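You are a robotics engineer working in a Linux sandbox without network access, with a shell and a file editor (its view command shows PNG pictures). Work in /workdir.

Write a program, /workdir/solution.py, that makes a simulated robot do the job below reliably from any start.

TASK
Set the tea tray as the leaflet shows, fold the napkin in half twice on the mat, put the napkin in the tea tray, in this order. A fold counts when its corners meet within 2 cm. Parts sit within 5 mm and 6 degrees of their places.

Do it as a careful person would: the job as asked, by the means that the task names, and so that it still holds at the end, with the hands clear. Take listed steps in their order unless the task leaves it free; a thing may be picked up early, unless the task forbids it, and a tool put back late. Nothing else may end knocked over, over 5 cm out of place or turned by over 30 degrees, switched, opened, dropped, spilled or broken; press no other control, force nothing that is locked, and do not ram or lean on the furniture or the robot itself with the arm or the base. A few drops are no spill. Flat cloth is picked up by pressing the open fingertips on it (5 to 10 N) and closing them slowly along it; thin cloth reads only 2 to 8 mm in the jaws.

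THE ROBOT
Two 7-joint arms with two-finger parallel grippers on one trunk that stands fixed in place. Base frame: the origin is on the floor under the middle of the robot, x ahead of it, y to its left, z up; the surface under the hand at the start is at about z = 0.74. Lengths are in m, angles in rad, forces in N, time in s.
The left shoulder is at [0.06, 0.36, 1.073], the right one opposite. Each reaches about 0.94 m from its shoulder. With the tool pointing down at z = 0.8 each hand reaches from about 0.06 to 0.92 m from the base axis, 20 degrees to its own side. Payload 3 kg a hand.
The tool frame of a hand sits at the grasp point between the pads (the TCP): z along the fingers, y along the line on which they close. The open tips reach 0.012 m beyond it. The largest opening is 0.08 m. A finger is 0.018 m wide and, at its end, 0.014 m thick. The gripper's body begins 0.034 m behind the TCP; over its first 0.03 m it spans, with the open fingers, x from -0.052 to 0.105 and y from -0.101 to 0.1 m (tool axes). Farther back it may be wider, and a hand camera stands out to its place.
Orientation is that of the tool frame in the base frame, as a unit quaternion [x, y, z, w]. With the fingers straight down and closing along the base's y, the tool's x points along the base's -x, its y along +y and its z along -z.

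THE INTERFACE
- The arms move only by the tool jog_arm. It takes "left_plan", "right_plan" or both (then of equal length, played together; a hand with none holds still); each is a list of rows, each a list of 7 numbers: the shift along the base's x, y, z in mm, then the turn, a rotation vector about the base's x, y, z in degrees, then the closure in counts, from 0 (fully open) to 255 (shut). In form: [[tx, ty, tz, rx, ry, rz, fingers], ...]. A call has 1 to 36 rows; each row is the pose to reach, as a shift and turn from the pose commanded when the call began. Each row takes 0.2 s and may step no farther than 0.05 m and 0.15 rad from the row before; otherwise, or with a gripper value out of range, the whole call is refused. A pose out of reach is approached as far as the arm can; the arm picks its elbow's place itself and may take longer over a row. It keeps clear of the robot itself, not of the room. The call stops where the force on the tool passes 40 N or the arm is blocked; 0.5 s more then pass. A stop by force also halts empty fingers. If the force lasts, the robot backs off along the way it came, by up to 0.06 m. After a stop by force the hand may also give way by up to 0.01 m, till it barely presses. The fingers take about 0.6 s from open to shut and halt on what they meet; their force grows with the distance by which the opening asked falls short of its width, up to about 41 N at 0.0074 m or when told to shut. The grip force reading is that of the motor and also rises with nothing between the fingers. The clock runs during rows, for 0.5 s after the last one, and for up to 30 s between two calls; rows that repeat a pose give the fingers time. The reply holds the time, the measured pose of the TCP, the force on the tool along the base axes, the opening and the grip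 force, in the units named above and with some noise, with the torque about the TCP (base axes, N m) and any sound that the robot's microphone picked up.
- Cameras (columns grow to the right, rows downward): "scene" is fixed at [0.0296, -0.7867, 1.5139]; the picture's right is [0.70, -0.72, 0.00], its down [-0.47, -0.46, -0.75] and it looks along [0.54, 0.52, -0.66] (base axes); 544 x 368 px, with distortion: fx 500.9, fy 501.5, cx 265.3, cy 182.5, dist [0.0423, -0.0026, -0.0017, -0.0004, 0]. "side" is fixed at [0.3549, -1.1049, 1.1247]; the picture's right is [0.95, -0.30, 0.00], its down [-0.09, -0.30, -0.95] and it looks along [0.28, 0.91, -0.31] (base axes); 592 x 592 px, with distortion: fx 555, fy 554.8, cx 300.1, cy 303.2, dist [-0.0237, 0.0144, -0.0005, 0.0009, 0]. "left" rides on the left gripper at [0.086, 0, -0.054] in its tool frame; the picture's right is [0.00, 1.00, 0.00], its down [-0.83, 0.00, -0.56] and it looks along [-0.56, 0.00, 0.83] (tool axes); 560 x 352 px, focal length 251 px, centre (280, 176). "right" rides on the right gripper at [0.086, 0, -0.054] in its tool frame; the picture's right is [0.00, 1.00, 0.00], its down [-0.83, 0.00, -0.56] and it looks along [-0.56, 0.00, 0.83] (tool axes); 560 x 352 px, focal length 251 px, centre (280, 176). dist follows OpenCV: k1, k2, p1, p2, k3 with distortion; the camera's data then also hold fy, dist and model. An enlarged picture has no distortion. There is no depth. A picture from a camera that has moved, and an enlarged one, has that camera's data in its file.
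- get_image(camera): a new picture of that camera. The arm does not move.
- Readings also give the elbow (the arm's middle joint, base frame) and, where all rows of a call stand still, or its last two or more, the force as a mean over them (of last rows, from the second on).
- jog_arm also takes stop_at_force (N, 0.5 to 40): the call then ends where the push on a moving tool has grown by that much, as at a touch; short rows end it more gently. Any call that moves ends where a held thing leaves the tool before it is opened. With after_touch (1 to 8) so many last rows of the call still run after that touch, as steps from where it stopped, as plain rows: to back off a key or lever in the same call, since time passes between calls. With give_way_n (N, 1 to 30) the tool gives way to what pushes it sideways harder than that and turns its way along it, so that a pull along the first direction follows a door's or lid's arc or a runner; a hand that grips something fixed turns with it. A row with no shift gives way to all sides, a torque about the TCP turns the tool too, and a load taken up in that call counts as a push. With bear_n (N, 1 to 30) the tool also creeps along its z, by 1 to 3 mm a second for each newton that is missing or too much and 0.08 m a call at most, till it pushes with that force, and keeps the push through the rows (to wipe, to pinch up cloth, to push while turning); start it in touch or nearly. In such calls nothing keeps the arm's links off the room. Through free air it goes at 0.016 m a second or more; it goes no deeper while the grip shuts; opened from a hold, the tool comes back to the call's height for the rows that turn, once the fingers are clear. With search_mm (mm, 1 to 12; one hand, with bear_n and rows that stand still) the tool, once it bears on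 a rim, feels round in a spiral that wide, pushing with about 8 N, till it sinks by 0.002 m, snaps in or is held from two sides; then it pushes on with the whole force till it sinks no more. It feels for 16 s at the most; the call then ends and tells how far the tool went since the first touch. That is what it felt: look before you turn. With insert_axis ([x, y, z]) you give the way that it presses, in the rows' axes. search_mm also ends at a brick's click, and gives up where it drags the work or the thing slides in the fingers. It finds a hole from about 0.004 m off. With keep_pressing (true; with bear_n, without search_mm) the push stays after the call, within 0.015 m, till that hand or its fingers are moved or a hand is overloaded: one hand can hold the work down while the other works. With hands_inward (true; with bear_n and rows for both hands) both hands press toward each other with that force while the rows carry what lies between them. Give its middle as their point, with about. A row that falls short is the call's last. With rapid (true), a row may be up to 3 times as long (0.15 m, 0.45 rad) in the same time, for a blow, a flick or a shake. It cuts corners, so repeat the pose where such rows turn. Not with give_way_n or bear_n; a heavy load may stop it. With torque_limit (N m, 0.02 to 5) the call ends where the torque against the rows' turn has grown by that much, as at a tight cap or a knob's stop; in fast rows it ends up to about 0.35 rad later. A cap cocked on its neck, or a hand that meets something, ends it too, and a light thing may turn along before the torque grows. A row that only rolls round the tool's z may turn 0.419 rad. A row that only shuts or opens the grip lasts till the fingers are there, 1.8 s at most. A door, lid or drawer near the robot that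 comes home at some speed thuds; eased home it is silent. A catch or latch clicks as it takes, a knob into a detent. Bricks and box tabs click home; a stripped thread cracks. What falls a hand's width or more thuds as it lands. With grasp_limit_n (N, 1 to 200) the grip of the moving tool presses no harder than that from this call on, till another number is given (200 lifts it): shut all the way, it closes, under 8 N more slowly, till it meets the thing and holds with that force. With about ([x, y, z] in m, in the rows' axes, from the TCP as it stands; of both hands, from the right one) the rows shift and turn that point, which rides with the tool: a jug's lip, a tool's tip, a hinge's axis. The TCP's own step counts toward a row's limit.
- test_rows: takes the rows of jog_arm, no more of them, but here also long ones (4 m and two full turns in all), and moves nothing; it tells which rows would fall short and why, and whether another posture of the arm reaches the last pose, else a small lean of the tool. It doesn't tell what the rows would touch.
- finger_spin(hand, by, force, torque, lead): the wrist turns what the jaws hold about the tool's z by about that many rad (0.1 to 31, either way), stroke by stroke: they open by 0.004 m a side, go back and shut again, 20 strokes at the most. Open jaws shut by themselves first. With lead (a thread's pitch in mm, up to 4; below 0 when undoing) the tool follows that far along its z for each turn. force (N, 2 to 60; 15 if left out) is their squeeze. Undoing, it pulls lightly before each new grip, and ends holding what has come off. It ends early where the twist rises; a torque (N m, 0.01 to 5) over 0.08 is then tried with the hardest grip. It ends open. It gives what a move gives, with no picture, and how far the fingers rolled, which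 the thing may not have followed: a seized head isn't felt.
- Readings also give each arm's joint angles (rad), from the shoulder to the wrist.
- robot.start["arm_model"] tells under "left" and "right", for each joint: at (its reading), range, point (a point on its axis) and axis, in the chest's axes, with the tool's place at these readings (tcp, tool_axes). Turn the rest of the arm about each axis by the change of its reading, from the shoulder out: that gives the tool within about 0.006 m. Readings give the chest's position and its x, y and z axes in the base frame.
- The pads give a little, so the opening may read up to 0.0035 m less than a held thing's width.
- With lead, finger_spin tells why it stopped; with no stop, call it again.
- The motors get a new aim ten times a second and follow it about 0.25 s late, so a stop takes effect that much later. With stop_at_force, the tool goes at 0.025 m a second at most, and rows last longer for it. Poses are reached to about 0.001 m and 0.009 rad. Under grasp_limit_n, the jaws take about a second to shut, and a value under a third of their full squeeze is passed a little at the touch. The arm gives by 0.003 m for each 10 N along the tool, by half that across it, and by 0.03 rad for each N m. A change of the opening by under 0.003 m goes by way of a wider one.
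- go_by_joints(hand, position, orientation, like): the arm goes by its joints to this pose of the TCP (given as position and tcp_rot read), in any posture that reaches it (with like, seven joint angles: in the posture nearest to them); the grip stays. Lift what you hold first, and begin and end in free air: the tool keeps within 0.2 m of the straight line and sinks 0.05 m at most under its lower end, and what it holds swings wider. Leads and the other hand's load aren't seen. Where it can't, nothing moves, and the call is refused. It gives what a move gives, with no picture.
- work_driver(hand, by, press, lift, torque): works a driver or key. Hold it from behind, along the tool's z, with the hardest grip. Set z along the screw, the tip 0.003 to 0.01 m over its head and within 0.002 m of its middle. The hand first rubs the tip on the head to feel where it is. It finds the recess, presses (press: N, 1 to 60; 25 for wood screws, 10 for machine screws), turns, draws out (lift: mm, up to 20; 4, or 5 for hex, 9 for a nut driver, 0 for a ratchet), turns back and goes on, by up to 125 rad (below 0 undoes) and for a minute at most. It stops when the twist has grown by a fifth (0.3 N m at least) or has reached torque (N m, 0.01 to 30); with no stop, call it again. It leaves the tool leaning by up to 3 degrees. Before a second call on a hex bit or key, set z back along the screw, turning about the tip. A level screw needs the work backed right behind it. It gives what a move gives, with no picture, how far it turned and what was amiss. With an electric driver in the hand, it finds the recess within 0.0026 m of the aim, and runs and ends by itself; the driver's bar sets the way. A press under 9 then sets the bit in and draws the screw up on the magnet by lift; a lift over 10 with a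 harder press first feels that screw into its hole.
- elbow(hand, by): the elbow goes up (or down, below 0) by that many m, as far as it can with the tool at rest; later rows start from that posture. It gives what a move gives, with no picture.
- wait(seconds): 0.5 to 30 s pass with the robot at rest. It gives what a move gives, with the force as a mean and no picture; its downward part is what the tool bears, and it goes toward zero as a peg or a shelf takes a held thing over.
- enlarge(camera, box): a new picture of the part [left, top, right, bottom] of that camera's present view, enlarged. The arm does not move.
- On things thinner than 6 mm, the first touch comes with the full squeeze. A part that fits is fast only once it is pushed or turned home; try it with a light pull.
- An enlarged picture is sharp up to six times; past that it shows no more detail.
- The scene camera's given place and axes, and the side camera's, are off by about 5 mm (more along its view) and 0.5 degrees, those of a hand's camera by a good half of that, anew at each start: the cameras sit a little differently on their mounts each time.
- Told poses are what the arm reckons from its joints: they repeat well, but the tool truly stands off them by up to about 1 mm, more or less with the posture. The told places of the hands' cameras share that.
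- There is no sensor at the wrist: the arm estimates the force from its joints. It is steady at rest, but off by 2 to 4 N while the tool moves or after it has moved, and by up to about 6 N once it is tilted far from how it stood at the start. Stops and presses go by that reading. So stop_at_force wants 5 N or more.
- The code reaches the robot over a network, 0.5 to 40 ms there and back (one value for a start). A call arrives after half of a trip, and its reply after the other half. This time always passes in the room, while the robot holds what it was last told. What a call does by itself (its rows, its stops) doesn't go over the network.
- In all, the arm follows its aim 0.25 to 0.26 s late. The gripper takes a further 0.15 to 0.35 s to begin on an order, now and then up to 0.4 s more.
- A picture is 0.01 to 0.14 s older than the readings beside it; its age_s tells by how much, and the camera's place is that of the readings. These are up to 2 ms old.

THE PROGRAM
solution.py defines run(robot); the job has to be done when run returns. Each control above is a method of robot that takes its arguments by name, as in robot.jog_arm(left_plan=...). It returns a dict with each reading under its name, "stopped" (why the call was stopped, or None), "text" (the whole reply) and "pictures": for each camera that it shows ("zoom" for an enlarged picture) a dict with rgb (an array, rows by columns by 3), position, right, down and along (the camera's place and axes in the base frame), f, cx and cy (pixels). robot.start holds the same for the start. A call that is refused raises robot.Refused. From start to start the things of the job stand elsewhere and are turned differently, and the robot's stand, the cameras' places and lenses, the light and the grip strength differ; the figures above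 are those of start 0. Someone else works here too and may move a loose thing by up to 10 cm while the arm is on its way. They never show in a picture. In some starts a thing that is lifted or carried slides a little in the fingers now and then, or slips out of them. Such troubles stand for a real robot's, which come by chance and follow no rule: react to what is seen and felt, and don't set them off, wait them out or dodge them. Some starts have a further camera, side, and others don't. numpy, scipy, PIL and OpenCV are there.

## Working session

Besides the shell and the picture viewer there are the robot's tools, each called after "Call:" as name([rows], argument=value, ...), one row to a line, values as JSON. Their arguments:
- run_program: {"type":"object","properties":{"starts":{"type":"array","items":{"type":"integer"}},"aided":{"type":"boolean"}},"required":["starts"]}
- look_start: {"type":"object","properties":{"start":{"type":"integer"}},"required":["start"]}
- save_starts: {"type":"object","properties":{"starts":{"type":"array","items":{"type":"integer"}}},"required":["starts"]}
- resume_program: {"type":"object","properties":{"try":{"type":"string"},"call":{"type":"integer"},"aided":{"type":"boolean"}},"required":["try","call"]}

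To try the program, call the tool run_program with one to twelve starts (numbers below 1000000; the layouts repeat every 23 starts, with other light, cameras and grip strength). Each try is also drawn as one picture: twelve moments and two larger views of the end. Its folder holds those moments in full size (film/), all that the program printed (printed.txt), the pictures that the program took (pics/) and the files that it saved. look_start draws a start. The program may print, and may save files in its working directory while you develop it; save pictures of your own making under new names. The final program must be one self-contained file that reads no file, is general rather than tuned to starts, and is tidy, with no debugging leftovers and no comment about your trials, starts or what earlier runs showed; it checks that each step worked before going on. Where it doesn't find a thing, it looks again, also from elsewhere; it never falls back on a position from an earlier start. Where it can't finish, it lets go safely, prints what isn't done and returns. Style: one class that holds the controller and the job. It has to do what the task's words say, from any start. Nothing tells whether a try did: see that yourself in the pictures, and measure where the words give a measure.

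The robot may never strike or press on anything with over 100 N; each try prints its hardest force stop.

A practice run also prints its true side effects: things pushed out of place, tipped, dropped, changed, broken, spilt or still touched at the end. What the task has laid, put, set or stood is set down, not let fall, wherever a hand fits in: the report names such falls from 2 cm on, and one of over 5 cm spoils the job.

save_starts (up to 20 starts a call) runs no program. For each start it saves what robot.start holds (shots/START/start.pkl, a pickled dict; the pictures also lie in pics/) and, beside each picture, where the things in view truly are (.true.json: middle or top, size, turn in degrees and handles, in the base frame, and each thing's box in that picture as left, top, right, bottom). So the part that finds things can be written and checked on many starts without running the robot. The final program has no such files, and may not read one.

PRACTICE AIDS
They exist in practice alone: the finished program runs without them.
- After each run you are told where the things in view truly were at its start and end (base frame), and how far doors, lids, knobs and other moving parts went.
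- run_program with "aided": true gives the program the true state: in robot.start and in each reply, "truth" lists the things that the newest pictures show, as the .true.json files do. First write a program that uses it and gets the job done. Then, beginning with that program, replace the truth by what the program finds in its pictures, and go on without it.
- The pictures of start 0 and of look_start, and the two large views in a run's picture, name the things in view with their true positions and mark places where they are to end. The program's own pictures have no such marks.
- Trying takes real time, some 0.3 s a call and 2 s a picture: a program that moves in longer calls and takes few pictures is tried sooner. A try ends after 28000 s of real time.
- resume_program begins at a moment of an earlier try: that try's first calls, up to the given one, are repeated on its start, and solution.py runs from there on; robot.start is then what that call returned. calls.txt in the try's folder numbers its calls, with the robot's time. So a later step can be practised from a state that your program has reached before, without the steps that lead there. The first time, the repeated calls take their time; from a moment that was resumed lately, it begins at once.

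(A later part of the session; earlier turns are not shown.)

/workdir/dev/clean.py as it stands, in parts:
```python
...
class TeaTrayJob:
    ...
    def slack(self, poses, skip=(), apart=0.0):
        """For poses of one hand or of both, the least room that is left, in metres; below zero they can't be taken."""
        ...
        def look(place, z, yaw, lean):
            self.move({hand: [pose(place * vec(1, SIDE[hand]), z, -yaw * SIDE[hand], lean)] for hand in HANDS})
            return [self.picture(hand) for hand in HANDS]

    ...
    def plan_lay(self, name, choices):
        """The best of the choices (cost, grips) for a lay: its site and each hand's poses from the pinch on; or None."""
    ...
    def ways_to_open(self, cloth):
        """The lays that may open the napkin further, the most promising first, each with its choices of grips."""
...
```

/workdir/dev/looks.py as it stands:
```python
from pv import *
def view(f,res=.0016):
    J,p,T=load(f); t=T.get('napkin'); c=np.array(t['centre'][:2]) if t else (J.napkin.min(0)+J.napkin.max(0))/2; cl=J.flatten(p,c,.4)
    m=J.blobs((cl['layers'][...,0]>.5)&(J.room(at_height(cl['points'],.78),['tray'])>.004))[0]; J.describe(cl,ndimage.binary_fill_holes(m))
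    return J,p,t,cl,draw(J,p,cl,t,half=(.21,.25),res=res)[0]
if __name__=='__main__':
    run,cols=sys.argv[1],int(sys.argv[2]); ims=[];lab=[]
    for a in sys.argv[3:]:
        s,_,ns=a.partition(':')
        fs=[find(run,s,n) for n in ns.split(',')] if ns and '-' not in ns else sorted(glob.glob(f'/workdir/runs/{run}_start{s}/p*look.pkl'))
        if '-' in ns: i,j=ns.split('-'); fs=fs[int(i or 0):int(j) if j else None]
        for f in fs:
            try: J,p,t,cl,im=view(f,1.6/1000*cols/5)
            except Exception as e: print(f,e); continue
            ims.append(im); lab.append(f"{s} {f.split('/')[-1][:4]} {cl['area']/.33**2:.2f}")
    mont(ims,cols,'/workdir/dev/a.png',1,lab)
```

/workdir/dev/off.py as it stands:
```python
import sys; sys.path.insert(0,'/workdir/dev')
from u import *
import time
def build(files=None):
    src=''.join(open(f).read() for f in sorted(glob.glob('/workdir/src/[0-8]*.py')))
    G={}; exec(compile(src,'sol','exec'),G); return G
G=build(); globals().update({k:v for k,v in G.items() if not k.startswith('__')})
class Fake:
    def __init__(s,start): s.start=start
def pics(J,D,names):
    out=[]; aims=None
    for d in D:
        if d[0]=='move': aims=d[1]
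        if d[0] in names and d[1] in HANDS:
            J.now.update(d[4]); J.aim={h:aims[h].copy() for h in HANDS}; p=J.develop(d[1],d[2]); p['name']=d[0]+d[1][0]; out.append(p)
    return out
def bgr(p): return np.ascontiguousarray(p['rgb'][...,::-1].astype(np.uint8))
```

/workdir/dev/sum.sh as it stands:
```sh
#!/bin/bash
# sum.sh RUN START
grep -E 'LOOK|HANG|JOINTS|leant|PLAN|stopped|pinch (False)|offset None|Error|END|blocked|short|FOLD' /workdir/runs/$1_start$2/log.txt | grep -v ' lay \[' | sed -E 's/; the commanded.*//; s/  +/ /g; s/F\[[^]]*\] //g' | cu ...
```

Call:
run_program(starts=[9,15,16,0,3,2,10,12,21,5], aided=true)

```text
start 9: the program ran to its end; ended at 162 s after 63 calls; force stops 0; side effects: none; picture: runs/053_start9/film.png
truly, at the start (base frame, m): tea tray middle [0.512, -0.371, 0.751], turned -162.0 degrees; tea caddy middle [0.826, 0.295, 0.776], turned -46.0 degrees; sugar tin middle [0.432, 0.463, 0.767], turned 3.0 degrees; milk powder tin middle [0.66, 0.414, 0.765], turned -51.0 degrees; enamel cup middle [0.539, 0.498, 0.771], turned 101.0 degrees; napkin middle [0.502, 0.113, 0.76], its own corners [[0.448, 0.207, 0.744], [0.479, 0.094, 0.744], [0.543, -0.033, 0.744], [0.547, 0.193, 0.744]], 31% lying open; mat top [0.52, 0.095, 0.743], turned -90.0 degrees; tea tray top [0.548, -0.36, 0.746], turned -162.0 degrees; tea tray leaflet middle [0.849, -0.033, 0.873], turned -99.0 degrees
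truly, at the end (base frame, m): tea tray middle [0.512, -0.371, 0.751], turned -162.0 degrees; tea caddy middle [0.826, 0.295, 0.776], turned -46.0 degrees; sugar tin middle [0.432, 0.463, 0.767], turned 3.0 degrees; milk powder tin middle [0.66, 0.414, 0.765], turned -51.0 degrees; enamel cup middle [0.539, 0.498, 0.771], turned 101.0 degrees; napkin middle [0.559, 0.177, 0.744], its own corners [[0.614, -0.052, 0.746], [0.792, 0.234, 0.741], [0.504, 0.406, 0.743], [0.326, 0.122, 0.744]], 99% lying open; mat top [0.52, 0.095, 0.743], turned -90.0 degrees; tea tray top [0.548, -0.36, 0.746], turned -162.0 degrees; tea tray leaflet middle [0.849, -0.033, 0.873], turned -99.0 degrees

start 15: the program ran to its end; ended at 279 s after 121 calls; force stops 4, the hardest at 44 N; side effects: none; picture: runs/053_start15/film.png
truly, at the start (base frame, m): tea tray middle [0.613, -0.407, 0.751], turned 161.0 degrees; tea caddy middle [0.832, 0.212, 0.776], turned 48.0 degrees; sugar tin middle [0.476, 0.47, 0.767], turned 87.0 degrees; milk powder tin middle [0.41, 0.349, 0.765], turned -97.0 degrees; enamel cup middle [0.493, 0.38, 0.771], turned -169.0 degrees; napkin middle [0.537, 0.023, 0.762], its own corners [[0.48, 0.088, 0.744], [0.494, -0.015, 0.744], [0.633, -0.075, 0.744], [0.542, 0.106, 0.744]], 30% lying open; mat top [0.57, 0.045, 0.743], turned -90.0 degrees; tea tray top [0.649, -0.419, 0.746], turned 161.0 degrees; tea tray leaflet middle [0.912, -0.065, 0.873], turned -90.0 degrees
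truly, at the end (base frame, m): tea tray middle [0.613, -0.407, 0.751], turned 161.0 degrees; tea caddy middle [0.838, 0.221, 0.776], turned 47.0 degrees; sugar tin middle [0.476, 0.47, 0.767], turned 87.0 degrees; milk powder tin middle [0.41, 0.349, 0.765], turned -97.0 degrees; enamel cup middle [0.493, 0.38, 0.771], turned -169.0 degrees; napkin middle [0.546, 0.056, 0.744], its own corners [[0.385, -0.113, 0.744], [0.696, -0.081, 0.775], [0.708, 0.225, 0.744], [0.372, 0.221, 0.741]], 98% lying open; mat top [0.57, 0.045, 0.743], turned -90.0 degrees; tea tray top [0.649, -0.419, 0.746], turned 161.0 degrees

start 16: the program ran to its end; ended at 86 s after 44 calls; force stops 0; side effects: none; picture: runs/053_start16/film.png
truly, at the start (base frame, m): tea tray middle [0.69, 0.423, 0.751], turned -111.0 degrees; tea caddy middle [0.543, -0.36, 0.776], turned -133.0 degrees; sugar tin middle [0.873, -0.379, 0.767], turned -111.0 degrees; milk powder tin middle [0.638, -0.333, 0.765], turned -53.0 degrees; enamel cup middle [0.726, -0.443, 0.771], turned 105.0 degrees; napkin middle [0.754, -0.08, 0.76], its own corners [[0.759, -0.162, 0.748], [0.778, -0.063, 0.743], [0.75, 0.057, 0.744], [0.673, -0.167, 0.744]], 31% lying open; mat top [0.73, -0.045, 0.743], turned 90.0 degrees; tea tray top [0.704, 0.458, 0.746], turned -111.0 degrees; tea tray leaflet middle [0.384, 0.138, 0.873], turned 88.0 degrees
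truly, at the end (base frame, m): tea tray middle [0.69, 0.423, 0.751], turned -111.0 degrees; tea caddy middle [0.543, -0.36, 0.776], turned -133.0 degrees; sugar tin middle [0.873, -0.379, 0.767], turned -111.0 degrees; milk powder tin middle [0.638, -0.333, 0.765], turned -53.0 degrees; enamel cup middle [0.726, -0.443, 0.771], turned 105.0 degrees; napkin middle [0.686, -0.048, 0.744], its own corners [[0.857, -0.215, 0.744], [0.848, 0.114, 0.744], [0.518, 0.118, 0.741], [0.521, -0.217, 0.741]], 98% lying open; mat top [0.73, -0.045, 0.743], turned 90.0 degrees; tea tray top [0.704, 0.458, 0.746], turned -111.0 degrees

start 0: the program ran to its end; ended at 207 s after 95 calls; force stops 0; side effects: none; picture: runs/053_start0/film.png
truly, at the start (base frame, m): tea tray middle [0.597, -0.429, 0.751], turned 28.0 degrees; tea caddy middle [0.768, 0.355, 0.776], turned -107.0 degrees; sugar tin middle [0.587, 0.372, 0.767], turned 173.0 degrees; milk powder tin middle [0.488, 0.379, 0.765], turned 177.0 degrees; enamel cup middle [0.672, 0.409, 0.771], turned 69.0 degrees; napkin middle [0.58, 0.03, 0.762], its own corners [[0.534, 0.124, 0.744], [0.552, 0.016, 0.744], [0.627, 0.014, 0.773], [0.614, 0.112, 0.747]], 24% lying open; mat top [0.57, 0.045, 0.743], turned -90.0 degrees; tea tray top [0.564, -0.446, 0.746], turned 28.0 degrees; tea tray leaflet middle [0.925, -0.056, 0.873], turned -87.0 degrees
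truly, at the end (base frame, m): tea tray middle [0.597, -0.429, 0.751], turned 28.0 degrees; tea caddy middle [0.768, 0.355, 0.776], turned -107.0 degrees; sugar tin middle [0.587, 0.372, 0.767], turned 173.0 degrees; milk powder tin middle [0.488, 0.379, 0.765], turned 177.0 degrees; enamel cup middle [0.672, 0.409, 0.771], turned 69.0 degrees; napkin middle [0.561, 0.092, 0.745], its own corners [[0.714, -0.088, 0.744], [0.733, 0.249, 0.744], [0.396, 0.266, 0.744], [0.394, -0.07, 0.746]], 98% lying open; mat top [0.57, 0.045, 0.743], turned -90.0 degrees; tea tray top [0.564, -0.446, 0.746], turned 28.0 degrees

start 3: the program ran to its end; ended at 230 s after 99 calls; force stops 7, the hardest at 40 N; side effects: none; picture: runs/053_start3/film.png
truly, at the start (base frame, m): tea tray middle [0.44, -0.398, 0.751], turned 165.0 degrees; tea caddy middle [0.376, 0.415, 0.776], turned 141.0 degrees; sugar tin middle [0.282, 0.432, 0.767], turned -170.0 degrees; milk powder tin middle [0.479, 0.425, 0.765], turned -119.0 degrees; enamel cup middle [0.625, 0.362, 0.771], turned 33.0 degrees; napkin middle [0.421, 0.071, 0.76], its own corners [[0.376, 0.168, 0.772], [0.395, 0.063, 0.744], [0.468, 0.043, 0.774], [0.491, 0.142, 0.744]], 24% lying open; tea tray top [0.477, -0.408, 0.746], turned 165.0 degrees; tea tray leaflet middle [0.74, 0.064, 0.873], turned -95.0 degrees
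truly, at the end (base frame, m): tea tray middle [0.44, -0.398, 0.751], turned 165.0 degrees; tea caddy middle [0.376, 0.415, 0.776], turned 141.0 degrees; sugar tin middle [0.282, 0.432, 0.767], turned -170.0 degrees; milk powder tin middle [0.479, 0.425, 0.765], turned -119.0 degrees; enamel cup middle [0.625, 0.362, 0.771], turned 33.0 degrees; napkin middle [0.51, 0.033, 0.75], its own corners [[0.354, 0.058, 0.748], [0.541, 0.245, 0.744], [0.377, 0.025, 0.745], [0.525, -0.17, 0.751]], 45% lying open; mat top [0.42, 0.095, 0.743], turned -90.0 degrees; tea tray top [0.477, -0.408, 0.746], turned 165.0 degrees; tea tray leaflet middle [0.74, 0.064, 0.873], turned -95.0 degrees

start 2: the program ran to its end; ended at 279 s after 119 calls; force stops 2, the hardest at 45 N; side effects: none; picture: runs/053_start2/film.png
truly, at the start (base frame, m): tea tray middle [0.731, 0.409, 0.751], turned -26.0 degrees; tea caddy middle [0.552, -0.464, 0.776], turned 92.0 degrees; sugar tin middle [0.766, -0.436, 0.767], turned 144.0 degrees; milk powder tin middle [0.892, -0.476, 0.765], turned 69.0 degrees; enamel cup middle [0.677, -0.463, 0.771], turned -82.0 degrees; napkin middle [0.714, -0.052, 0.762], its own corners [[0.793, -0.143, 0.744], [0.757, -0.035, 0.744], [0.72, 0.043, 0.749], [0.647, -0.117, 0.744]], 28% lying open; mat top [0.73, -0.095, 0.743], turned 90.0 degrees; tea tray top [0.697, 0.425, 0.746], turned -26.0 degrees; tea tray leaflet middle [0.416, -0.03, 0.873], turned 91.0 degrees
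truly, at the end (base frame, m): tea tray middle [0.731, 0.409, 0.751], turned -26.0 degrees; tea caddy middle [0.552, -0.464, 0.776], turned 92.0 degrees; sugar tin middle [0.766, -0.436, 0.767], turned 144.0 degrees; milk powder tin middle [0.892, -0.476, 0.765], turned 69.0 degrees; enamel cup middle [0.677, -0.463, 0.771], turned -82.0 degrees; napkin middle [0.712, 0.041, 0.744], its own corners [[0.584, -0.141, 0.744], [0.885, -0.098, 0.744], [0.86, 0.23, 0.743], [0.532, 0.183, 0.741]], 96% lying open; mat top [0.73, -0.095, 0.743], turned 90.0 degrees; tea tray top [0.697, 0.425, 0.746], turned -26.0 degrees; tea tray leaflet middle [0.416, -0.03, 0.873], turned 91.0 degrees

start 10: the program ran to its end; ended at 246 s after 114 calls; force stops 0; side effects: none; picture: runs/053_start10/film.png
truly, at the start (base frame, m): tea tray middle [0.68, -0.398, 0.751], turned -83.0 degrees; tea caddy middle [0.859, 0.368, 0.776], turned 49.0 degrees; sugar tin middle [0.7, 0.322, 0.767], turned 26.0 degrees; milk powder tin middle [0.553, 0.413, 0.765], turned 97.0 degrees; enamel cup middle [0.709, 0.435, 0.771], turned 96.0 degrees; napkin middle [0.694, 0.019, 0.763], its own corners [[0.615, 0.078, 0.753], [0.672, -0.026, 0.744], [0.82, -0.076, 0.745], [0.682, 0.105, 0.745]], 29% lying open; mat top [0.67, 0.045, 0.743], turned -90.0 degrees; tea tray top [0.676, -0.36, 0.746], turned -83.0 degrees; tea tray leaflet middle [0.998, -0.202, 0.873], turned -94.0 degrees
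truly, at the end (base frame, m): tea tray middle [0.68, -0.398, 0.751], turned -83.0 degrees; tea caddy middle [0.859, 0.368, 0.776], turned 49.0 degrees; sugar tin middle [0.7, 0.322, 0.767], turned 26.0 degrees; milk powder tin middle [0.553, 0.413, 0.765], turned 97.0 degrees; enamel cup middle [0.709, 0.435, 0.771], turned 96.0 degrees; napkin middle [0.624, 0.023, 0.744], its own corners [[0.773, -0.143, 0.744], [0.794, 0.191, 0.744], [0.458, 0.19, 0.741], [0.454, -0.144, 0.741]], 97% lying open; mat top [0.67, 0.045, 0.743], turned -90.0 degrees; tea tray top [0.676, -0.36, 0.746], turned -83.0 degrees

start 12: the program ran to its end; ended at 224 s after 93 calls; force stops 3, the hardest at 48 N; side effects: none; picture: runs/053_start12/film.png
truly, at the start (base frame, m): tea tray middle [0.538, -0.429, 0.751], turned 173.0 degrees; tea caddy middle [0.767, 0.29, 0.776], turned -11.0 degrees; sugar tin middle [0.332, 0.351, 0.767], turned 143.0 degrees; milk powder tin middle [0.381, 0.45, 0.765], turned 150.0 degrees; enamel cup middle [0.498, 0.413, 0.771], turned -53.0 degrees; napkin middle [0.47, -0.009, 0.762], its own corners [[0.446, 0.087, 0.744], [0.443, -0.019, 0.744], [0.497, -0.168, 0.744], [0.514, 0.058, 0.744]], 28% lying open; mat top [0.47, 0.045, 0.743], turned -90.0 degrees; tea tray top [0.576, -0.434, 0.746], turned 173.0 degrees; tea tray leaflet middle [0.805, -0.039, 0.873], turned -92.0 degrees
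truly, at the end (base frame, m): tea tray middle [0.538, -0.429, 0.751], turned 173.0 degrees; tea caddy middle [0.767, 0.29, 0.776], turned -11.0 degrees; sugar tin middle [0.332, 0.351, 0.767], turned 143.0 degrees; milk powder tin middle [0.381, 0.45, 0.765], turned 150.0 degrees; enamel cup middle [0.498, 0.413, 0.771], turned -53.0 degrees; napkin middle [0.539, 0.043, 0.747], its own corners [[0.646, 0.227, 0.747], [0.392, 0.064, 0.751], [0.513, -0.185, 0.748], [0.415, 0.109, 0.744]], 49% lying open; mat top [0.47, 0.045, 0.743], turned -90.0 degrees; tea tray top [0.576, -0.434, 0.746], turned 173.0 degrees; tea tray leaflet middle [0.805, -0.039, 0.873], turned -92.0 degrees

start 21: the program ran to its end; ended at 216 s after 86 calls; force stops 0; side effects: none; picture: runs/053_start21/film.png
truly, at the start (base frame, m): tea tray middle [0.687, 0.353, 0.751], turned 158.0 degrees; tea caddy middle [0.527, -0.487, 0.776], turned -28.0 degrees; sugar tin middle [0.714, -0.503, 0.767], turned -19.0 degrees; milk powder tin middle [0.841, -0.55, 0.765], turned 166.0 degrees; enamel cup middle [0.719, -0.422, 0.771], turned -174.0 degrees; napkin middle [0.751, -0.171, 0.761], its own corners [[0.81, -0.255, 0.744], [0.8, -0.148, 0.744], [0.73, -0.128, 0.789], [0.709, -0.276, 0.744]], 28% lying open; mat top [0.73, -0.145, 0.743], turned 90.0 degrees; tea tray top [0.722, 0.339, 0.746], turned 158.0 degrees; tea tray leaflet middle [0.421, -0.066, 0.873], turned 88.0 degrees
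truly, at the end (base frame, m): tea tray middle [0.687, 0.353, 0.751], turned 158.0 degrees; tea caddy middle [0.527, -0.487, 0.776], turned -28.0 degrees; sugar tin middle [0.714, -0.503, 0.767], turned -19.0 degrees; milk powder tin middle [0.841, -0.55, 0.765], turned 166.0 degrees; enamel cup middle [0.719, -0.422, 0.771], turned -174.0 degrees; napkin middle [0.71, -0.088, 0.748], its own corners [[0.547, -0.071, 0.747], [0.791, 0.131, 0.758], [0.572, -0.105, 0.753], [0.785, -0.304, 0.749]], 49% lying open; mat top [0.73, -0.145, 0.743], turned 90.0 degrees; tea tray top [0.722, 0.339, 0.746], turned 158.0 degrees; tea tray leaflet middle [0.421, -0.066, 0.873], turned 88.0 degrees

start 5: the program ran to its end; ended at 203 s after 83 calls; force stops 0; side effects: none; picture: runs/053_start5/film.png
truly, at the start (base frame, m): tea tray middle [0.637, 0.391, 0.751], turned 179.0 degrees; tea caddy middle [0.519, -0.362, 0.776], turned -153.0 degrees; sugar tin middle [0.727, -0.33, 0.767], turned 19.0 degrees; milk powder tin middle [0.916, -0.387, 0.765], turned 103.0 degrees; enamel cup middle [0.696, -0.436, 0.771], turned 84.0 degrees; napkin middle [0.742, -0.022, 0.762], its own corners [[0.837, -0.035, 0.748], [0.761, 0.011, 0.743], [0.693, 0.004, 0.777], [0.753, -0.072, 0.744]], 25% lying open; tea tray top [0.675, 0.391, 0.746], turned 179.0 degrees; tea tray leaflet middle [0.393, -0.007, 0.873], turned 98.0 degrees
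truly, at the end (base frame, m): tea tray middle [0.637, 0.391, 0.751], turned 179.0 degrees; tea caddy middle [0.519, -0.362, 0.776], turned -153.0 degrees; sugar tin middle [0.727, -0.33, 0.767], turned 19.0 degrees; milk powder tin middle [0.916, -0.387, 0.765], turned 103.0 degrees; enamel cup middle [0.696, -0.436, 0.771], turned 84.0 degrees; napkin middle [0.702, 0.021, 0.745], its own corners [[0.862, -0.151, 0.749], [0.525, -0.137, 0.741], [0.554, 0.198, 0.745], [0.88, 0.175, 0.744]], 94% lying open; mat top [0.73, -0.045, 0.743], turned 90.0 degrees; tea tray top [0.675, 0.391, 0.746], turned 179.0 degrees; tea tray leaflet middle [0.393, -0.007, 0.873], turned 98.0 degrees
```

```bash
cd /workdir; for s in 9 15 16 0 3 2 10 12 21 5; do echo "== $s" $(grep -c 'PLAN [rts].* cost' runs/053_start$s/log.txt); dev/sum.sh 053 $s 130 | grep -E 'FOLD|leant|Err|stopped' | sed -E 's/FOLD //'; done
```

```text
== 9 3
 start sides [333, 322, 310, 314] diag [469, 435] open 0.89
 S True short 0.029 0.89 0.86 p18 area 1.02 sides [337, 335, 335, 336] diag [471, 479] open 0.99
== 15 5
 . l[0.7206, 0.1099, 0.7584] w0.0093 g0.0 r[0.7208, -0.1397, 0.7569] w0.0044 g0.2 stopped in row 2 (right hand): the force on the 
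 . l[0.5591, 0.1235, 0.7577] w0.0063 g0.3 r[0.4713, -0.0325, 0.7567] w0.0046 g0.5 stopped in row 8 (left hand): the held thing lef
 . l[0.7644, 0.1123, 1.0824] w0.0021 g38.4 r[0.7493, -0.0751, 1.0847] w0.0017 g40.5 stopped in row 19 (left hand): the force on th
 . l[0.7584, 0.1127, 1.0788] w0.0021 g38.2 r[0.7384, -0.0738, 1.0811] w0.0017 g41.3 stopped in row 2 (left hand): the force on the
 . l[0.7537, 0.1124, 1.0812] w0.0021 g37.9 r[0.7319, -0.0734, 1.0843] w0.0017 g40.7 stopped in row 3 (left hand): the force on the
 . l[0.6251, 0.1663, 0.7573] w0.0072 g0.1 stopped in row 8 (left hand): the held thing left the tool
 start sides [264, 304, 314, 294] diag [450, 376] open 0.82
 S True short 0.068 0.93 0.40 p25 area 0.97 sides [296, 316, 326, 327] diag [450, 444] open 0.93
 S True short 0.013 0.97 0.92 p26 area 1.01 sides [305, 322, 334, 333] diag [472, 442] open 0.96
 D True short 0.017 0.96 0.40 p28 area 1.02 sides [314, 308, 336, 334] diag [468, 444] open 0.98
== 16 1
 start sides [300, 294, 315, 312] diag [460, 402] open 0.87
 S True short 0.058 0.89 0.40 p13 area 0.98 sides [323, 328, 328, 331] diag [457, 470] open 0.96
 S True short 0.012 0.98 0.93 p14 area 1.00 sides [329, 330, 335, 336] diag [475, 465] open 0.98
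== 0 3
 start sides [292, 325, 317, 250] diag [370, 458] open 0.82
 S True short 0.044 0.94 0.74 p19 area 0.86 sides [296, 329, 327, 256] diag [409, 441] open 0.82
 S True short 0.025 0.97 0.70 p20 area 0.94 sides [309, 337, 336, 268] diag [402, 476] open 0.9
 D True short 0.034 0.96 0.65 p22 area 0.93 sides [323, 337, 337, 275] diag [452, 446] open 0.89
 D True short 0.013 0.97 0.92 p23 area 1.01 sides [335, 338, 336, 307] diag [452, 478] open 0.96
 S True short 0.012 0.96 0.90 p24 area 1.01 sides [338, 337, 336, 321] diag [476, 465] open 0.98
== 3 5
 . l[0.3755, 0.0752, 0.7569] w0.0326 g0.1 r[0.3221, -0.0987, 0.7581] w0.027 g0.7 stopped in row 5 (left hand): the force on the to
 . l[0.3748, 0.0735, 0.7568] w0.0019 g21.8 stopped in row 9 (left hand): the force on the tool passed its limit at 40 N (the readi
 . l[0.6451, 0.2334, 1.0775] w0.0019 g22.2 r[0.6365, -0.0145, 1.0803] w0.0 g13.2 stopped in row 20 (right hand): the held thing le
 . l[0.3303, 0.2506, 0.7583] w0.0278 g0.2 r[0.3294, -0.0002, 0.7573] w0.0278 g0.1 stopped in row 4 (left hand): the force on the t
 . l[0.4257, 0.2497, 0.758] w0.0366 g0.5 stopped in row 3 (left hand): the force on the tool passed its limit at 40 N (the reading
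 . l[0.4259, 0.2494, 0.758] w0.0392 g0.1 r[0.4125, -0.0744, 0.7585] w0.0459 g0.0 stopped in row 1 (left hand): the force on the to
 . l[0.4259, 0.2509, 0.7584] w0.0141 g0.1 stopped in row 7 (left hand): the force on the tool passed its limit at 40 N (the readin
 . l[0.4255, 0.2498, 0.758] w0.0078 g0.1 stopped in row 8 (left hand): the force on the tool passed its limit at 40 N (the reading
 start sides [264, 274, 245, 285] diag [40, 415] open 0.45
== 2 4
 . l[0.5826, 0.1025, 0.7741] w0.0016 g28.1 r[0.5829, -0.114, 0.7756] w0.0016 g34.9 the left forearm leant on something, up to 40 N
 . l[0.5788, 0.1033, 0.7727] w0.002 g28.4 r[0.5813, -0.1151, 0.7747] w0.0016 g35.4 the left forearm leant on something, up to 44 N
 . l[0.5812, 0.1015, 0.7739] w0.0016 g27.7 r[0.5826, -0.1141, 0.7756] w0.0016 g35.1 the left forearm leant on something, up to 43 
 . l[0.5826, 0.101, 0.7635] w0.0016 g27.6 r[0.584, -0.1118, 0.7644] w0.0016 g35.0 the right forearm leant on something, up to 42 N
 . l[0.5828, 0.1018, 0.761] w0.0094 g0.1 r[0.5846, -0.1119, 0.7621] w0.0094 g0.0 the right forearm leant on something, up to 24 N 
 start sides [232, 287, 263, 235] diag [378, 338] open 0.8
 S False short 0.089 0.40 0.40 p21 area 0.83 sides [232, 287, 263, 235] diag [378, 338] open 0.8
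 S True short 0.057 0.94 0.40 p22 area 0.79 sides [205, 308, 281, 224] diag [380, 332] open 0.76
 D True short 0.114 0.40 0.40 p23 area 0.92 sides [211, 315, 312, 263] diag [378, 392] open 0.9
 D True short 0.035 0.90 0.63 p24 area 0.93 sides [278, 326, 334, 311] diag [453, 428] open 0.92
 S True short 0.035 0.92 0.40 p25 area 1.00 sides [304, 330, 334, 325] diag [445, 469] open 0.98
 S True short 0.010 0.93 0.83 p26 area 0.98 sides [304, 329, 331, 328] diag [462, 451] open 0.96
== 10 4
 start sides [288, 317, 293, 234] diag [360, 432] open 0.77
 S True short 0.056 0.82 0.40 p20 area 0.84 sides [304, 308, 319, 228] diag [401, 417] open 0.82
 S True short 0.070 0.91 0.56 p22 area 0.89 sides [302, 318, 325, 251] diag [390, 451] open 0.86
 D True short 0.050 0.96 0.71 p24 area 0.94 sides [327, 331, 329, 295] diag [452, 454] open 0.93
 S True short 0.011 0.85 0.67 p25 area 0.95 sides [329, 332, 329, 296] diag [456, 453] open 0.94
 S True short 0.011 0.95 0.74 p26 area 0.99 sides [335, 336, 334, 319] diag [458, 477] open 0.97
== 12 5
 . l[0.3621, 0.0992, 1.086] w0.0018 g44.2 r[0.352, -0.1095, 1.0808] w0.002 g41.2 stopped in row 19 (right hand): the force on the 
 . l[0.3647, 0.1022, 1.0828] w0.0018 g44.2 r[0.3546, -0.1077, 1.0814] w0.002 g40.4 stopped in row 1 (right hand): the force on the
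 . l[0.3672, 0.1032, 1.0827] w0.0018 g43.8 r[0.3566, -0.1076, 1.082] w0.002 g40.0 stopped in row 3 (right hand): the force on the 
 start sides [302, 277, 310, 259] diag [433, 51] open 0.49
== 21 5
 start sides [317, 322, 292, 333] diag [43, 435] open 0.49
== 5 3
 . l[0.6732, 0.0998, 0.7577] w0.0126 g6.0 r[0.5931, -0.1288, 0.7567] w0.0137 g0.0 stopped in row 7 (left hand): the held thing lef
 start sides [322, 318, 290, 287] diag [434, 426] open 0.8
 S True short 0.041 0.93 0.40 p18 area 0.93 sides [337, 327, 302, 311] diag [444, 459] open 0.89
 S True short 0.020 0.94 0.90 p19 area 0.94 sides [337, 337, 313, 320] diag [474, 450] open 0.92
 S True short 0.009 0.87 0.56 p20 area 0.98 sides [337, 336, 327, 327] diag [465, 473] open 0.94
```

```bash
cd /workdir; for s in 21 12 3; do dev/sum.sh 053 $s 150 | grep -E 'LOOK|PLAN'; done; grep -B3 -A3 -m1 'leant' runs/053_start2/log.txt | sed -E 's/ +/ /g' | cut -c1-330; grep 'PLAN' runs/053_start2/log.txt | tail -1; cd dev; python3 looks.py 053 6 21 12 3
```

```text
 21.6 #15 LOOK p9 area 0.29 0.74RW[3, 1] 0.67RW[1, 1] 0.59WW[1, 1]
 PLAN rope cost 0.76 site [0.8304, -0.318, 300.0373] r [ 0.71 -0.242] 92>120 t0 L0
 63.8 #30 LOOK p11 area 0.53 0.91WR[5, 6] 0.62RW[7, 1]
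 PLAN triangle cost 0.35 site [0.7752, -0.0848, 0.0373] l [ 0.641 -0.018] -62>-90 t0 L0 r [ 0.818 -0.314] 125>90 t0 L0
 92.9 #42 LOOK p14 area 0.49 0.80WW[1, 5] 0.57WW[1, 8]
 PLAN sheet cost 1.72 site [0.5802, -0.0249, 180.0373] r [ 0.602 -0.086] -4>45 t-12 L44 l [0.782 0.104] -100>-45 t0 L44
 132.5 #58 LOOK p17 area 0.49 0.75RR[3, 1] 0.75WW[9, 1] 0.66WR[1, 8]
 PLAN sheet cost 1.86 site [0.5802, -0.0249, 180.0373] r [ 0.618 -0.153] 55>45 t0 L44 l [0.589 0.085] -61>-45 t-12 L44
 171.1 #74 LOOK p20 area 0.49 0.76WW[1, 5]
 NOPLAN sheet 2
 PLAN triangle cost 0.47 site [0.7752, -0.0848, 0.0373] l [0.569 0.102] -42>-90 t-12 L12 r [ 0.801 -0.178] 145>90 t0 L0
 215.5 #86 LOOK p23 area 0.51 0.65WW[1, 3] 0.56WR[1, 9]
 19.4 #15 LOOK p9 area 0.28 0.96RR[4, 4] 0.56RW[0, 6]
 PLAN rope cost -0.11 site [0.5811, -0.1478, 285.0617] l [ 0.507 -0.133] -110>-75 t0 L0
 50.2 #26 LOOK p11 area 0.34 0.91WW[5, 2] 0.72WW[1, 5] 0.57WW[1, 0]
 PLAN sheet cost 2.20 site [0.4164, 0.2002, 150.0617] r [ 0.586 -0.147] 116>15 t0 L0 l [0.467 0.121] -7>-75 t-12 L12
 87.1 #40 LOOK p14 area 0.58 0.97RW[8, 8]
 PLAN sheet cost 1.03 site [0.6192, -0.0446, 0.0617] l [0.645 0.226] -147>-135 t-12 L32 r [0.601 0.027] 116>135 t0 L0
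 157.7 #67 LOOK p19 area 0.26 0.75WR[1, 6] 0.64WR[1, 4]
 PLAN rope cost 0.75 site [0.5289, 0.2454, 90.0617] r [0.374 0.13 ] 54>90 t0 L0
 192.7 #80 LOOK p21 area 0.38 0.59RW[0, 6]
 PLAN triangle cost 0.17 site [0.5706, 0.0182, 345.0617] l [0.525 0.234] -103>-105 t11 L11 r [ 0.481 -0.113] 74>75 t-12 L12
 223.5 #93 LOOK p24 area 0.51 0.92WR[7, 1]
 19.4 #15 LOOK p9 area 0.25 0.98RW[2, 5]
 PLAN rope cost -0.04 site [0.4079, -0.0979, 254.8217] l [0.48 0.109] -107>75 t11 L12
 55.1 #27 LOOK p11 area 0.45 0.75RW[5, 1] 0.65WR[1, 1]
 PLAN sheet cost 1.80 site [0.5699, -0.0253, -0.1783] l [0.529 0.152] -180>-135 t0 L24 r [ 0.39 -0.105] 79>135 t-12 L12
 90.5 #41 LOOK p14 area 0.67 0.96RR[9, 7] 0.75WR[7, 1] 0.60WR[0, 2] 0.59RW[3, 1]
 PLAN sheet cost 2.50 site [0.3303, 0.1255, 179.8217] r [ 0.321 -0.098] 32>45 t-12 L12 l [0.376 0.075] -67>-45 t0 L12
 141.1 #63 LOOK p17 area 0.40 0.92WW[6, 1] 0.87RW[3, 2]
 NOPLAN sheet 1
 PLAN rope cost 0.36 site [0.4196, -0.1048, 269.8217] l [0.614 0.199] -30>-90 t0 L0
 174.1 #74 LOOK p19 area 0.51 0.87WR[5, 6] 0.57WW[2, 1] 0.55WW[6, 0]
 PLAN triangle cost 0.31 site [0.5451, 0.0648, -0.1783] l [0.425 0.253] -95>-90 t-12 L32 r [ 0.412 -0.074] 82>90 t-12 L12
 229.9 #99 LOOK p22 area 0.47 0.80WW[7, 6]
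 . l[0.6151, 0.0814, 0.7574] F[-0.4, -0.2, 1.9] w0.0511 g0.0 touch
 . l[0.6154, 0.0807, 0.757] F[0.9, -1.7, 6.8] w0.002 g28.8 
 -> pinch True
 . l[0.5826, 0.1025, 0.7741] F[-1.3, -25.7, 0.7] w0.0016 g28.1 r[0.5829, -0.114, 0.7756] F[1.0, 25.3, 0.4] w0.0016 g34.9 the left forearm leant on something, up to 40 N / hardest press of base, trunk or arm so far: 37 N / stopped in row 35 (left hand): the force on the tool passed its limit at 41 N (the readings are from after t
 ELBOWS [0.2992, 0.265, 1.2739] [0.2618, -0.1969, 1.272] -0.6009999999999998
 . l[0.5788, 0.1033, 0.7727] F[-1.1, -30.1, 1.2] w0.002 g28.4 r[0.5813, -0.1151, 0.7747] F[0.3, 30.3, 0.5] w0.0016 g35.4 the left forearm leant on something, up to 44 N / hardest press of base, trunk or arm so far: 43 N / stopped in row 1 (left hand): the force on the tool passed its limit at 45 N (the readings are from after th
 ELBOWS [0.2999, 0.2649, 1.2729] [0.2619, -0.198, 1.2721] -0.6009999999999998
           PLAN sheet cost 2.58 site [0.5798, -0.0052, 179.778] r [ 0.678 -0.079] 61>45 t0 L44 l [0.613 0.083] -28>-45 t0 L44
```

View /workdir/dev/a.png

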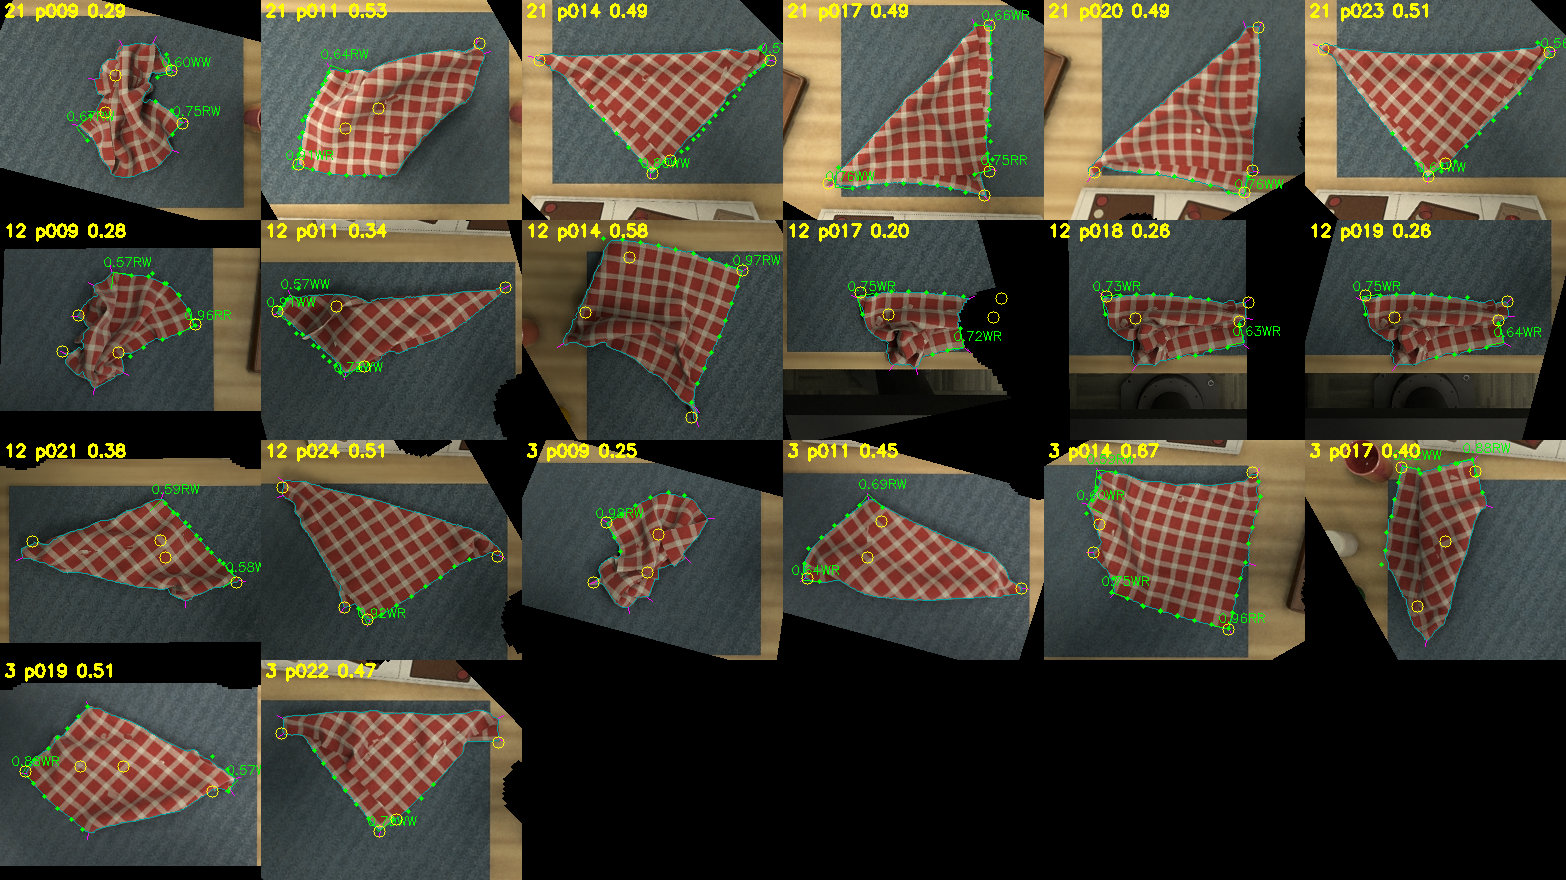

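```bash
cd /workdir; grep -B12 -m1 'leant' runs/053_start2/log.txt | grep '#' | cut -c1-100; ls runs/053_start2/film; cd dev; cat > t18.py <<'E'
from pv import *
from looks import view
f=sorted(glob.glob('/workdir/runs/053_start2/p*look.pkl'))
f=[x for x in f if int(x.split('/')[-1][1:4])<20][-1]; print(f)
J,p,t,cl,im=view(f); name,ch=next(J.ways_to_open(cl)); pl=J.plan_lay(name,ch); print(pl['cost'],J.leaflet)
for h,w in pl['ways'].items(): print(h); print(w[5:].round(2))
print(J.slack(pl['ways']).round(3))
E
python3 t18.py
```

```text
 161.4 #59   offset [<cloth>, <cloth>, [0.6127, 0.083], False] 
 161.4 #59   pinch [{right:[0.6781, -0.0788, 0.758, 60.5594, 0.0, 0.0, 46.0], left:[0.6147, 0.0822, 
00_0s.png
01_20s.png
02_47s.png
03_60s.png
04_87s.png
05_100s.png
06_127s.png
07_150s.png
08_186s.png
09_207s.png
10_249s.png
11_279s.png
/workdir/runs/053_start2/p017_look.pkl
2.579519720355861 [ 0.5132 -0.0304  0.5     0.21  ]
right
[[ 0.83 -0.11  1.08 51.26 20.94  6.75  0.  ]
 [ 0.88 -0.12  1.08 48.02 30.73  8.94  0.  ]
 [ 0.92 -0.13  1.08 44.78 42.54 11.24  0.  ]
 [ 0.87 -0.13  1.03 44.78 21.17  5.98  0.  ]
 [ 0.82 -0.13  0.99 44.78  7.81  7.75  0.  ]
 [ 0.58 -0.13  0.77 44.78 -8.52 -8.45  0.  ]]
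left
[[  0.8    0.11   1.08 -38.4   11.34  -3.91   0.  ]
 [  0.86   0.11   1.08 -41.81  21.02  -6.5    0.  ]
 [  0.93   0.12   1.08 -45.22  42.38 -11.83   0.  ]
 [  0.87   0.12   1.03 -45.22  21.08  -6.28   0.  ]
 [  0.82   0.12   0.99 -45.22   7.75  -7.81   0.  ]
 [  0.58   0.12   0.77 -45.22  -8.45   8.52   0.  ]]
[0.014 0.014 0.014 0.02  0.037 0.035 0.014 0.014 0.016 0.028 0.033]
```

```bash
cd /workdir; cat dev/f1.py dev/f2.py dev/f0.py | cut -c1-260; cat src/4_survey.py | sed -n '/def napkin_pixels/,/^$/p;/def search/,/^$/p'
```

```text
def run(robot):
    s=F(robot); m=s.m
    s.go(right=[((.5,-.25,1.05),ori(90))],left=[((.5,.4,1.05),ori(-90))])
    A,Bc=V(.655,.252,0),V(.673,-.073,0)
    w=52; 
    s.pin2((A-.02*U(95)-(w/2000-.002)*U(5),ori(-85),-w/2000*U(5)),(Bc+.02*U(84)-(w/2000-.002)*U(-6),ori(84),-w/2000*U(-6)),width=w)
    s.d=.145
    s.two((.58,.85),(.45,1.05),(.30,1.09),hold=3)
    s.log('hang'); s.save(s.zoom('scene',s.box([.3,.1,.9],.1,.18,.18)),'hang')
    s.two((.38,1.0),(.64,.765))
    s.spread('left',w,shift=(w/2000,0,0)); s.spread('right',w,shift=(w/2000,0,0)); s.rise()
    s.look('flat')
    C=s.C(); o=np.argsort(C[:,0]); near=sorted(o[:2],key=lambda i:-C[i,1]); far=sorted(o[2:],key=lambda i:-C[i,1])
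    Q=[]
    for n,f,sg in zip(near,far,(1,-1)):
        e=C[f]-C[n]; e[2]=0; e/=np.linalg.norm(e); a=s.ang(e)
        Q.append((C[n]+.16*e+.022*U(a-90*sg),ori(a-90*sg)))
    s.go(right=[((.5,-.2,1.0),ori(90))],left=[((.5,.35,1.0),ori(-90))])
    s.pin2(*Q,width=62)
    s.d=.142
    x=s.pos('left')[0]
    s.two((x,.88),(x-.02,.93),(x-.10,.93),hold=3)
    s.log('hang'); s.save(s.zoom('scene',s.box([x-.1,.1,.85],.1,.18,.12)),'hang'); s.save(s.pic('left'),'hang')
    s.two((x-.02,.87),(x+.10,.765),speed=.08)
    s.log('landed'); s.save(s.pic('left'),'land')
    s.play({h:[(s.pos(h),s.rot(h),255-i*20) for i in range(1,7)] for h in SH})
    s.save(s.pic('left'),'open')
    s.rise()
    s.look('fold1')
def run(robot):
    s=F(robot); m=s.m
    a=2.4; RL,RR=ori(-180+a,-14,a),ori(180+a,22,a); W={'left':44,'right':44}; G={h:255*(1-W[h]/80) for h in W}
    def shots(n):
        s.log(n); s.save(s.pic('right'),n)
    s.go(right=[((.42,-.1,.95),ori(90),G['right']),((.42,0,.92),RR),((.455,.084,.85),)],left=[((.6,.35,1.0),ori(-90),G['left']),((.6,.35,1.0),RL),((.65,.091,.87),)])
    xl,xr=.616,.4625
    s.go(left=[((xl,.091,.79),)],right=[((xr,.084,.79),)])
    for h in SH: s.touch(h,6)
    shots('down')
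    s.play({h:[(s.pos(h),s.rot(h),min(255,G[h]+(255-G[h])*i/7)) for i in range(1,10)] for h in SH},bear_n=7,insert_axis=[0,0,-1])
    shots('pinched')
    if min(s.st[h+'_gripper_width'] for h in SH)<.0008 or s.st['stopped']: return
    y=.088; 
    def two(*w,**k): s.smooth(left=[((xl,y,z),RL) for y,z in w],right=[((xr,y-.006,z),RR) for y,z in w],**k)
    two((y,.90),(y-.02,.94),(y-.10,.94),speed=.07,hold=3); shots('hang')
    two((y-.04,.89),(y+.09,.785),(y+.14,.77),speed=.07); shots('landed')
    s.play({h:[(s.pos(h)+[0,.002*i,0],s.rot(h),255-i*20) for i in range(1,7)] for h in SH})
    s.rise()
    s.go(left=[((.6,.35,.95),ori(-90))],right=[((.45,.05,.95),ori(90))])
    s.look('fold2')
class F(E):
    def ang(s,v): return np.degrees(np.arctan2(v[1],v[0]))
    def pin2(s,L,R,width=44,force=6,rows=6):
        g=int(255*(1-width/80)); A={'left':L,'right':R}
        s.go(**{h:[((a[0][0],a[0][1],max(.86,s.pos(h)[2])),a[1],g),((a[0][0],a[0][1],.80),)] for h,a in A.items()})
        for h,a in A.items():
            s.go(**{h:[((a[0][0],a[0][1],.769),)]})
            s.go(**{h:[((a[0][0],a[0][1],.745),)]},step=.005,stop_at_force=force)
            P,Q=s.pos(h),s.rot(h); sh=V(*a[2]) if len(a)>2 else V(0,0,0)
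            s.play({h:[(P+sh*min(1,(i+1)/rows),Q,min(255,g+(255-g)*(i+1)/rows)) for i in range(rows+3)]},bear_n=force)
        s.log('pinched')
    def spread(s,h,w=44,force=4,shift=(0,0,0),rows=6):
        P=s.pos(h); s.go(**{h:[((P[0],P[1],.745),)]},step=.005,stop_at_force=5)
        P,Q=s.pos(h),s.rot(h); g=255*(1-w/80)
        s.play({h:[(P+V(*shift)*min(1,(i+1)/rows),Q,255+(g-255)*min(1,(i+1)/rows)) for i in range(rows+2)]},bear_n=force)
        s.log('spread',h)
    def rise(s,hs=('left','right'),dz=.08):
        s.go(**{h:[(s.pos(h)+[0,0,dz],)] for h in hs},step=.025)
    def look(s,name):
        m=s.m; a,b=s.pos('left'),s.pos('right')
        s.go(left=[((a[0],a[1],max(a[2],.9)),),((.5,.42,1.05),ori(-45))],right=[((b[0],b[1],max(b[2],.9)),),((m[0]-.02,m[1]-.12,1.05),ori(0,-20,0),0)])
        p=s.zoom('right',s.box(m,.19,.25)); s.save(p,name); s.log(name,'right'); return p
    def touch(s,h,force=5):
        P=s.pos(h); s.go(**{h:[((P[0],P[1],min(P[2],.772)),)]}); s.go(**{h:[((P[0],P[1],.745),)]},step=.005,stop_at_force=force)
    def slide(s,L,R,force=4,g=200):
        A={h:a for h,a in (('left',L),('right',R)) if a}
        s.go(**{h:[((a[0][0],a[0][1],max(.86,s.pos(h)[2])),a[1],g),((a[0][0],a[0][1],.80),)] for h,a in A.items()})
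        for h in A: s.touch(h)
        s.play({h:[(s.pos(h)+V(*a[2])*min(1,i/8),s.rot(h),g) for i in range(1,10)] for h,a in A.items()},bear_n=force)
        s.log('slid'); s.rise(tuple(A))
    def close(s,h,g,sh,force=6,rows=8):
        P,Q=s.pos(h),s.rot(h)
        s.play({h:[(P+V(*sh)*min(1,(i+1)/rows),Q,min(255,g+(255-g)*(i+1)/rows)) for i in range(rows+2)]},bear_n=force)
def roll(R,deg,toward):
    t=np.radians(toward); return Rot.from_rotvec(np.radians(deg)*V(np.sin(t),-np.cos(t),0))*R
    def napkin_pixels(self, picture):
        """The pixels that show the napkin: its red checks and the white between them."""
        red, blue, light = np.moveaxis(picture["colour"].astype(np.float32), -1, 0)
        scale = picture["f"] / (picture["position"][2] - MAT_Z)
        checks = (red > 0.55) & (blue > 0.08) & ~self.leaflet_pixels(picture)
        near = self.morph(checks, cv2.MORPH_DILATE, np.ceil(0.016 * scale))
        weight, level = (cv2.GaussianBlur(checks * layer, (0, 0), 0.008 * scale) for layer in (1.0, red + light))
        bright = red + light > level / (weight + 1e-6) - 0.3
        cloth = checks | (near & bright & (blue > 0.13) & (red - 0.5 * blue > -0.37))
        return self.morph(self.morph(cloth, cv2.MORPH_CLOSE, np.ceil(0.002 * scale)), cv2.MORPH_OPEN, np.ceil(0.002 * scale))
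```

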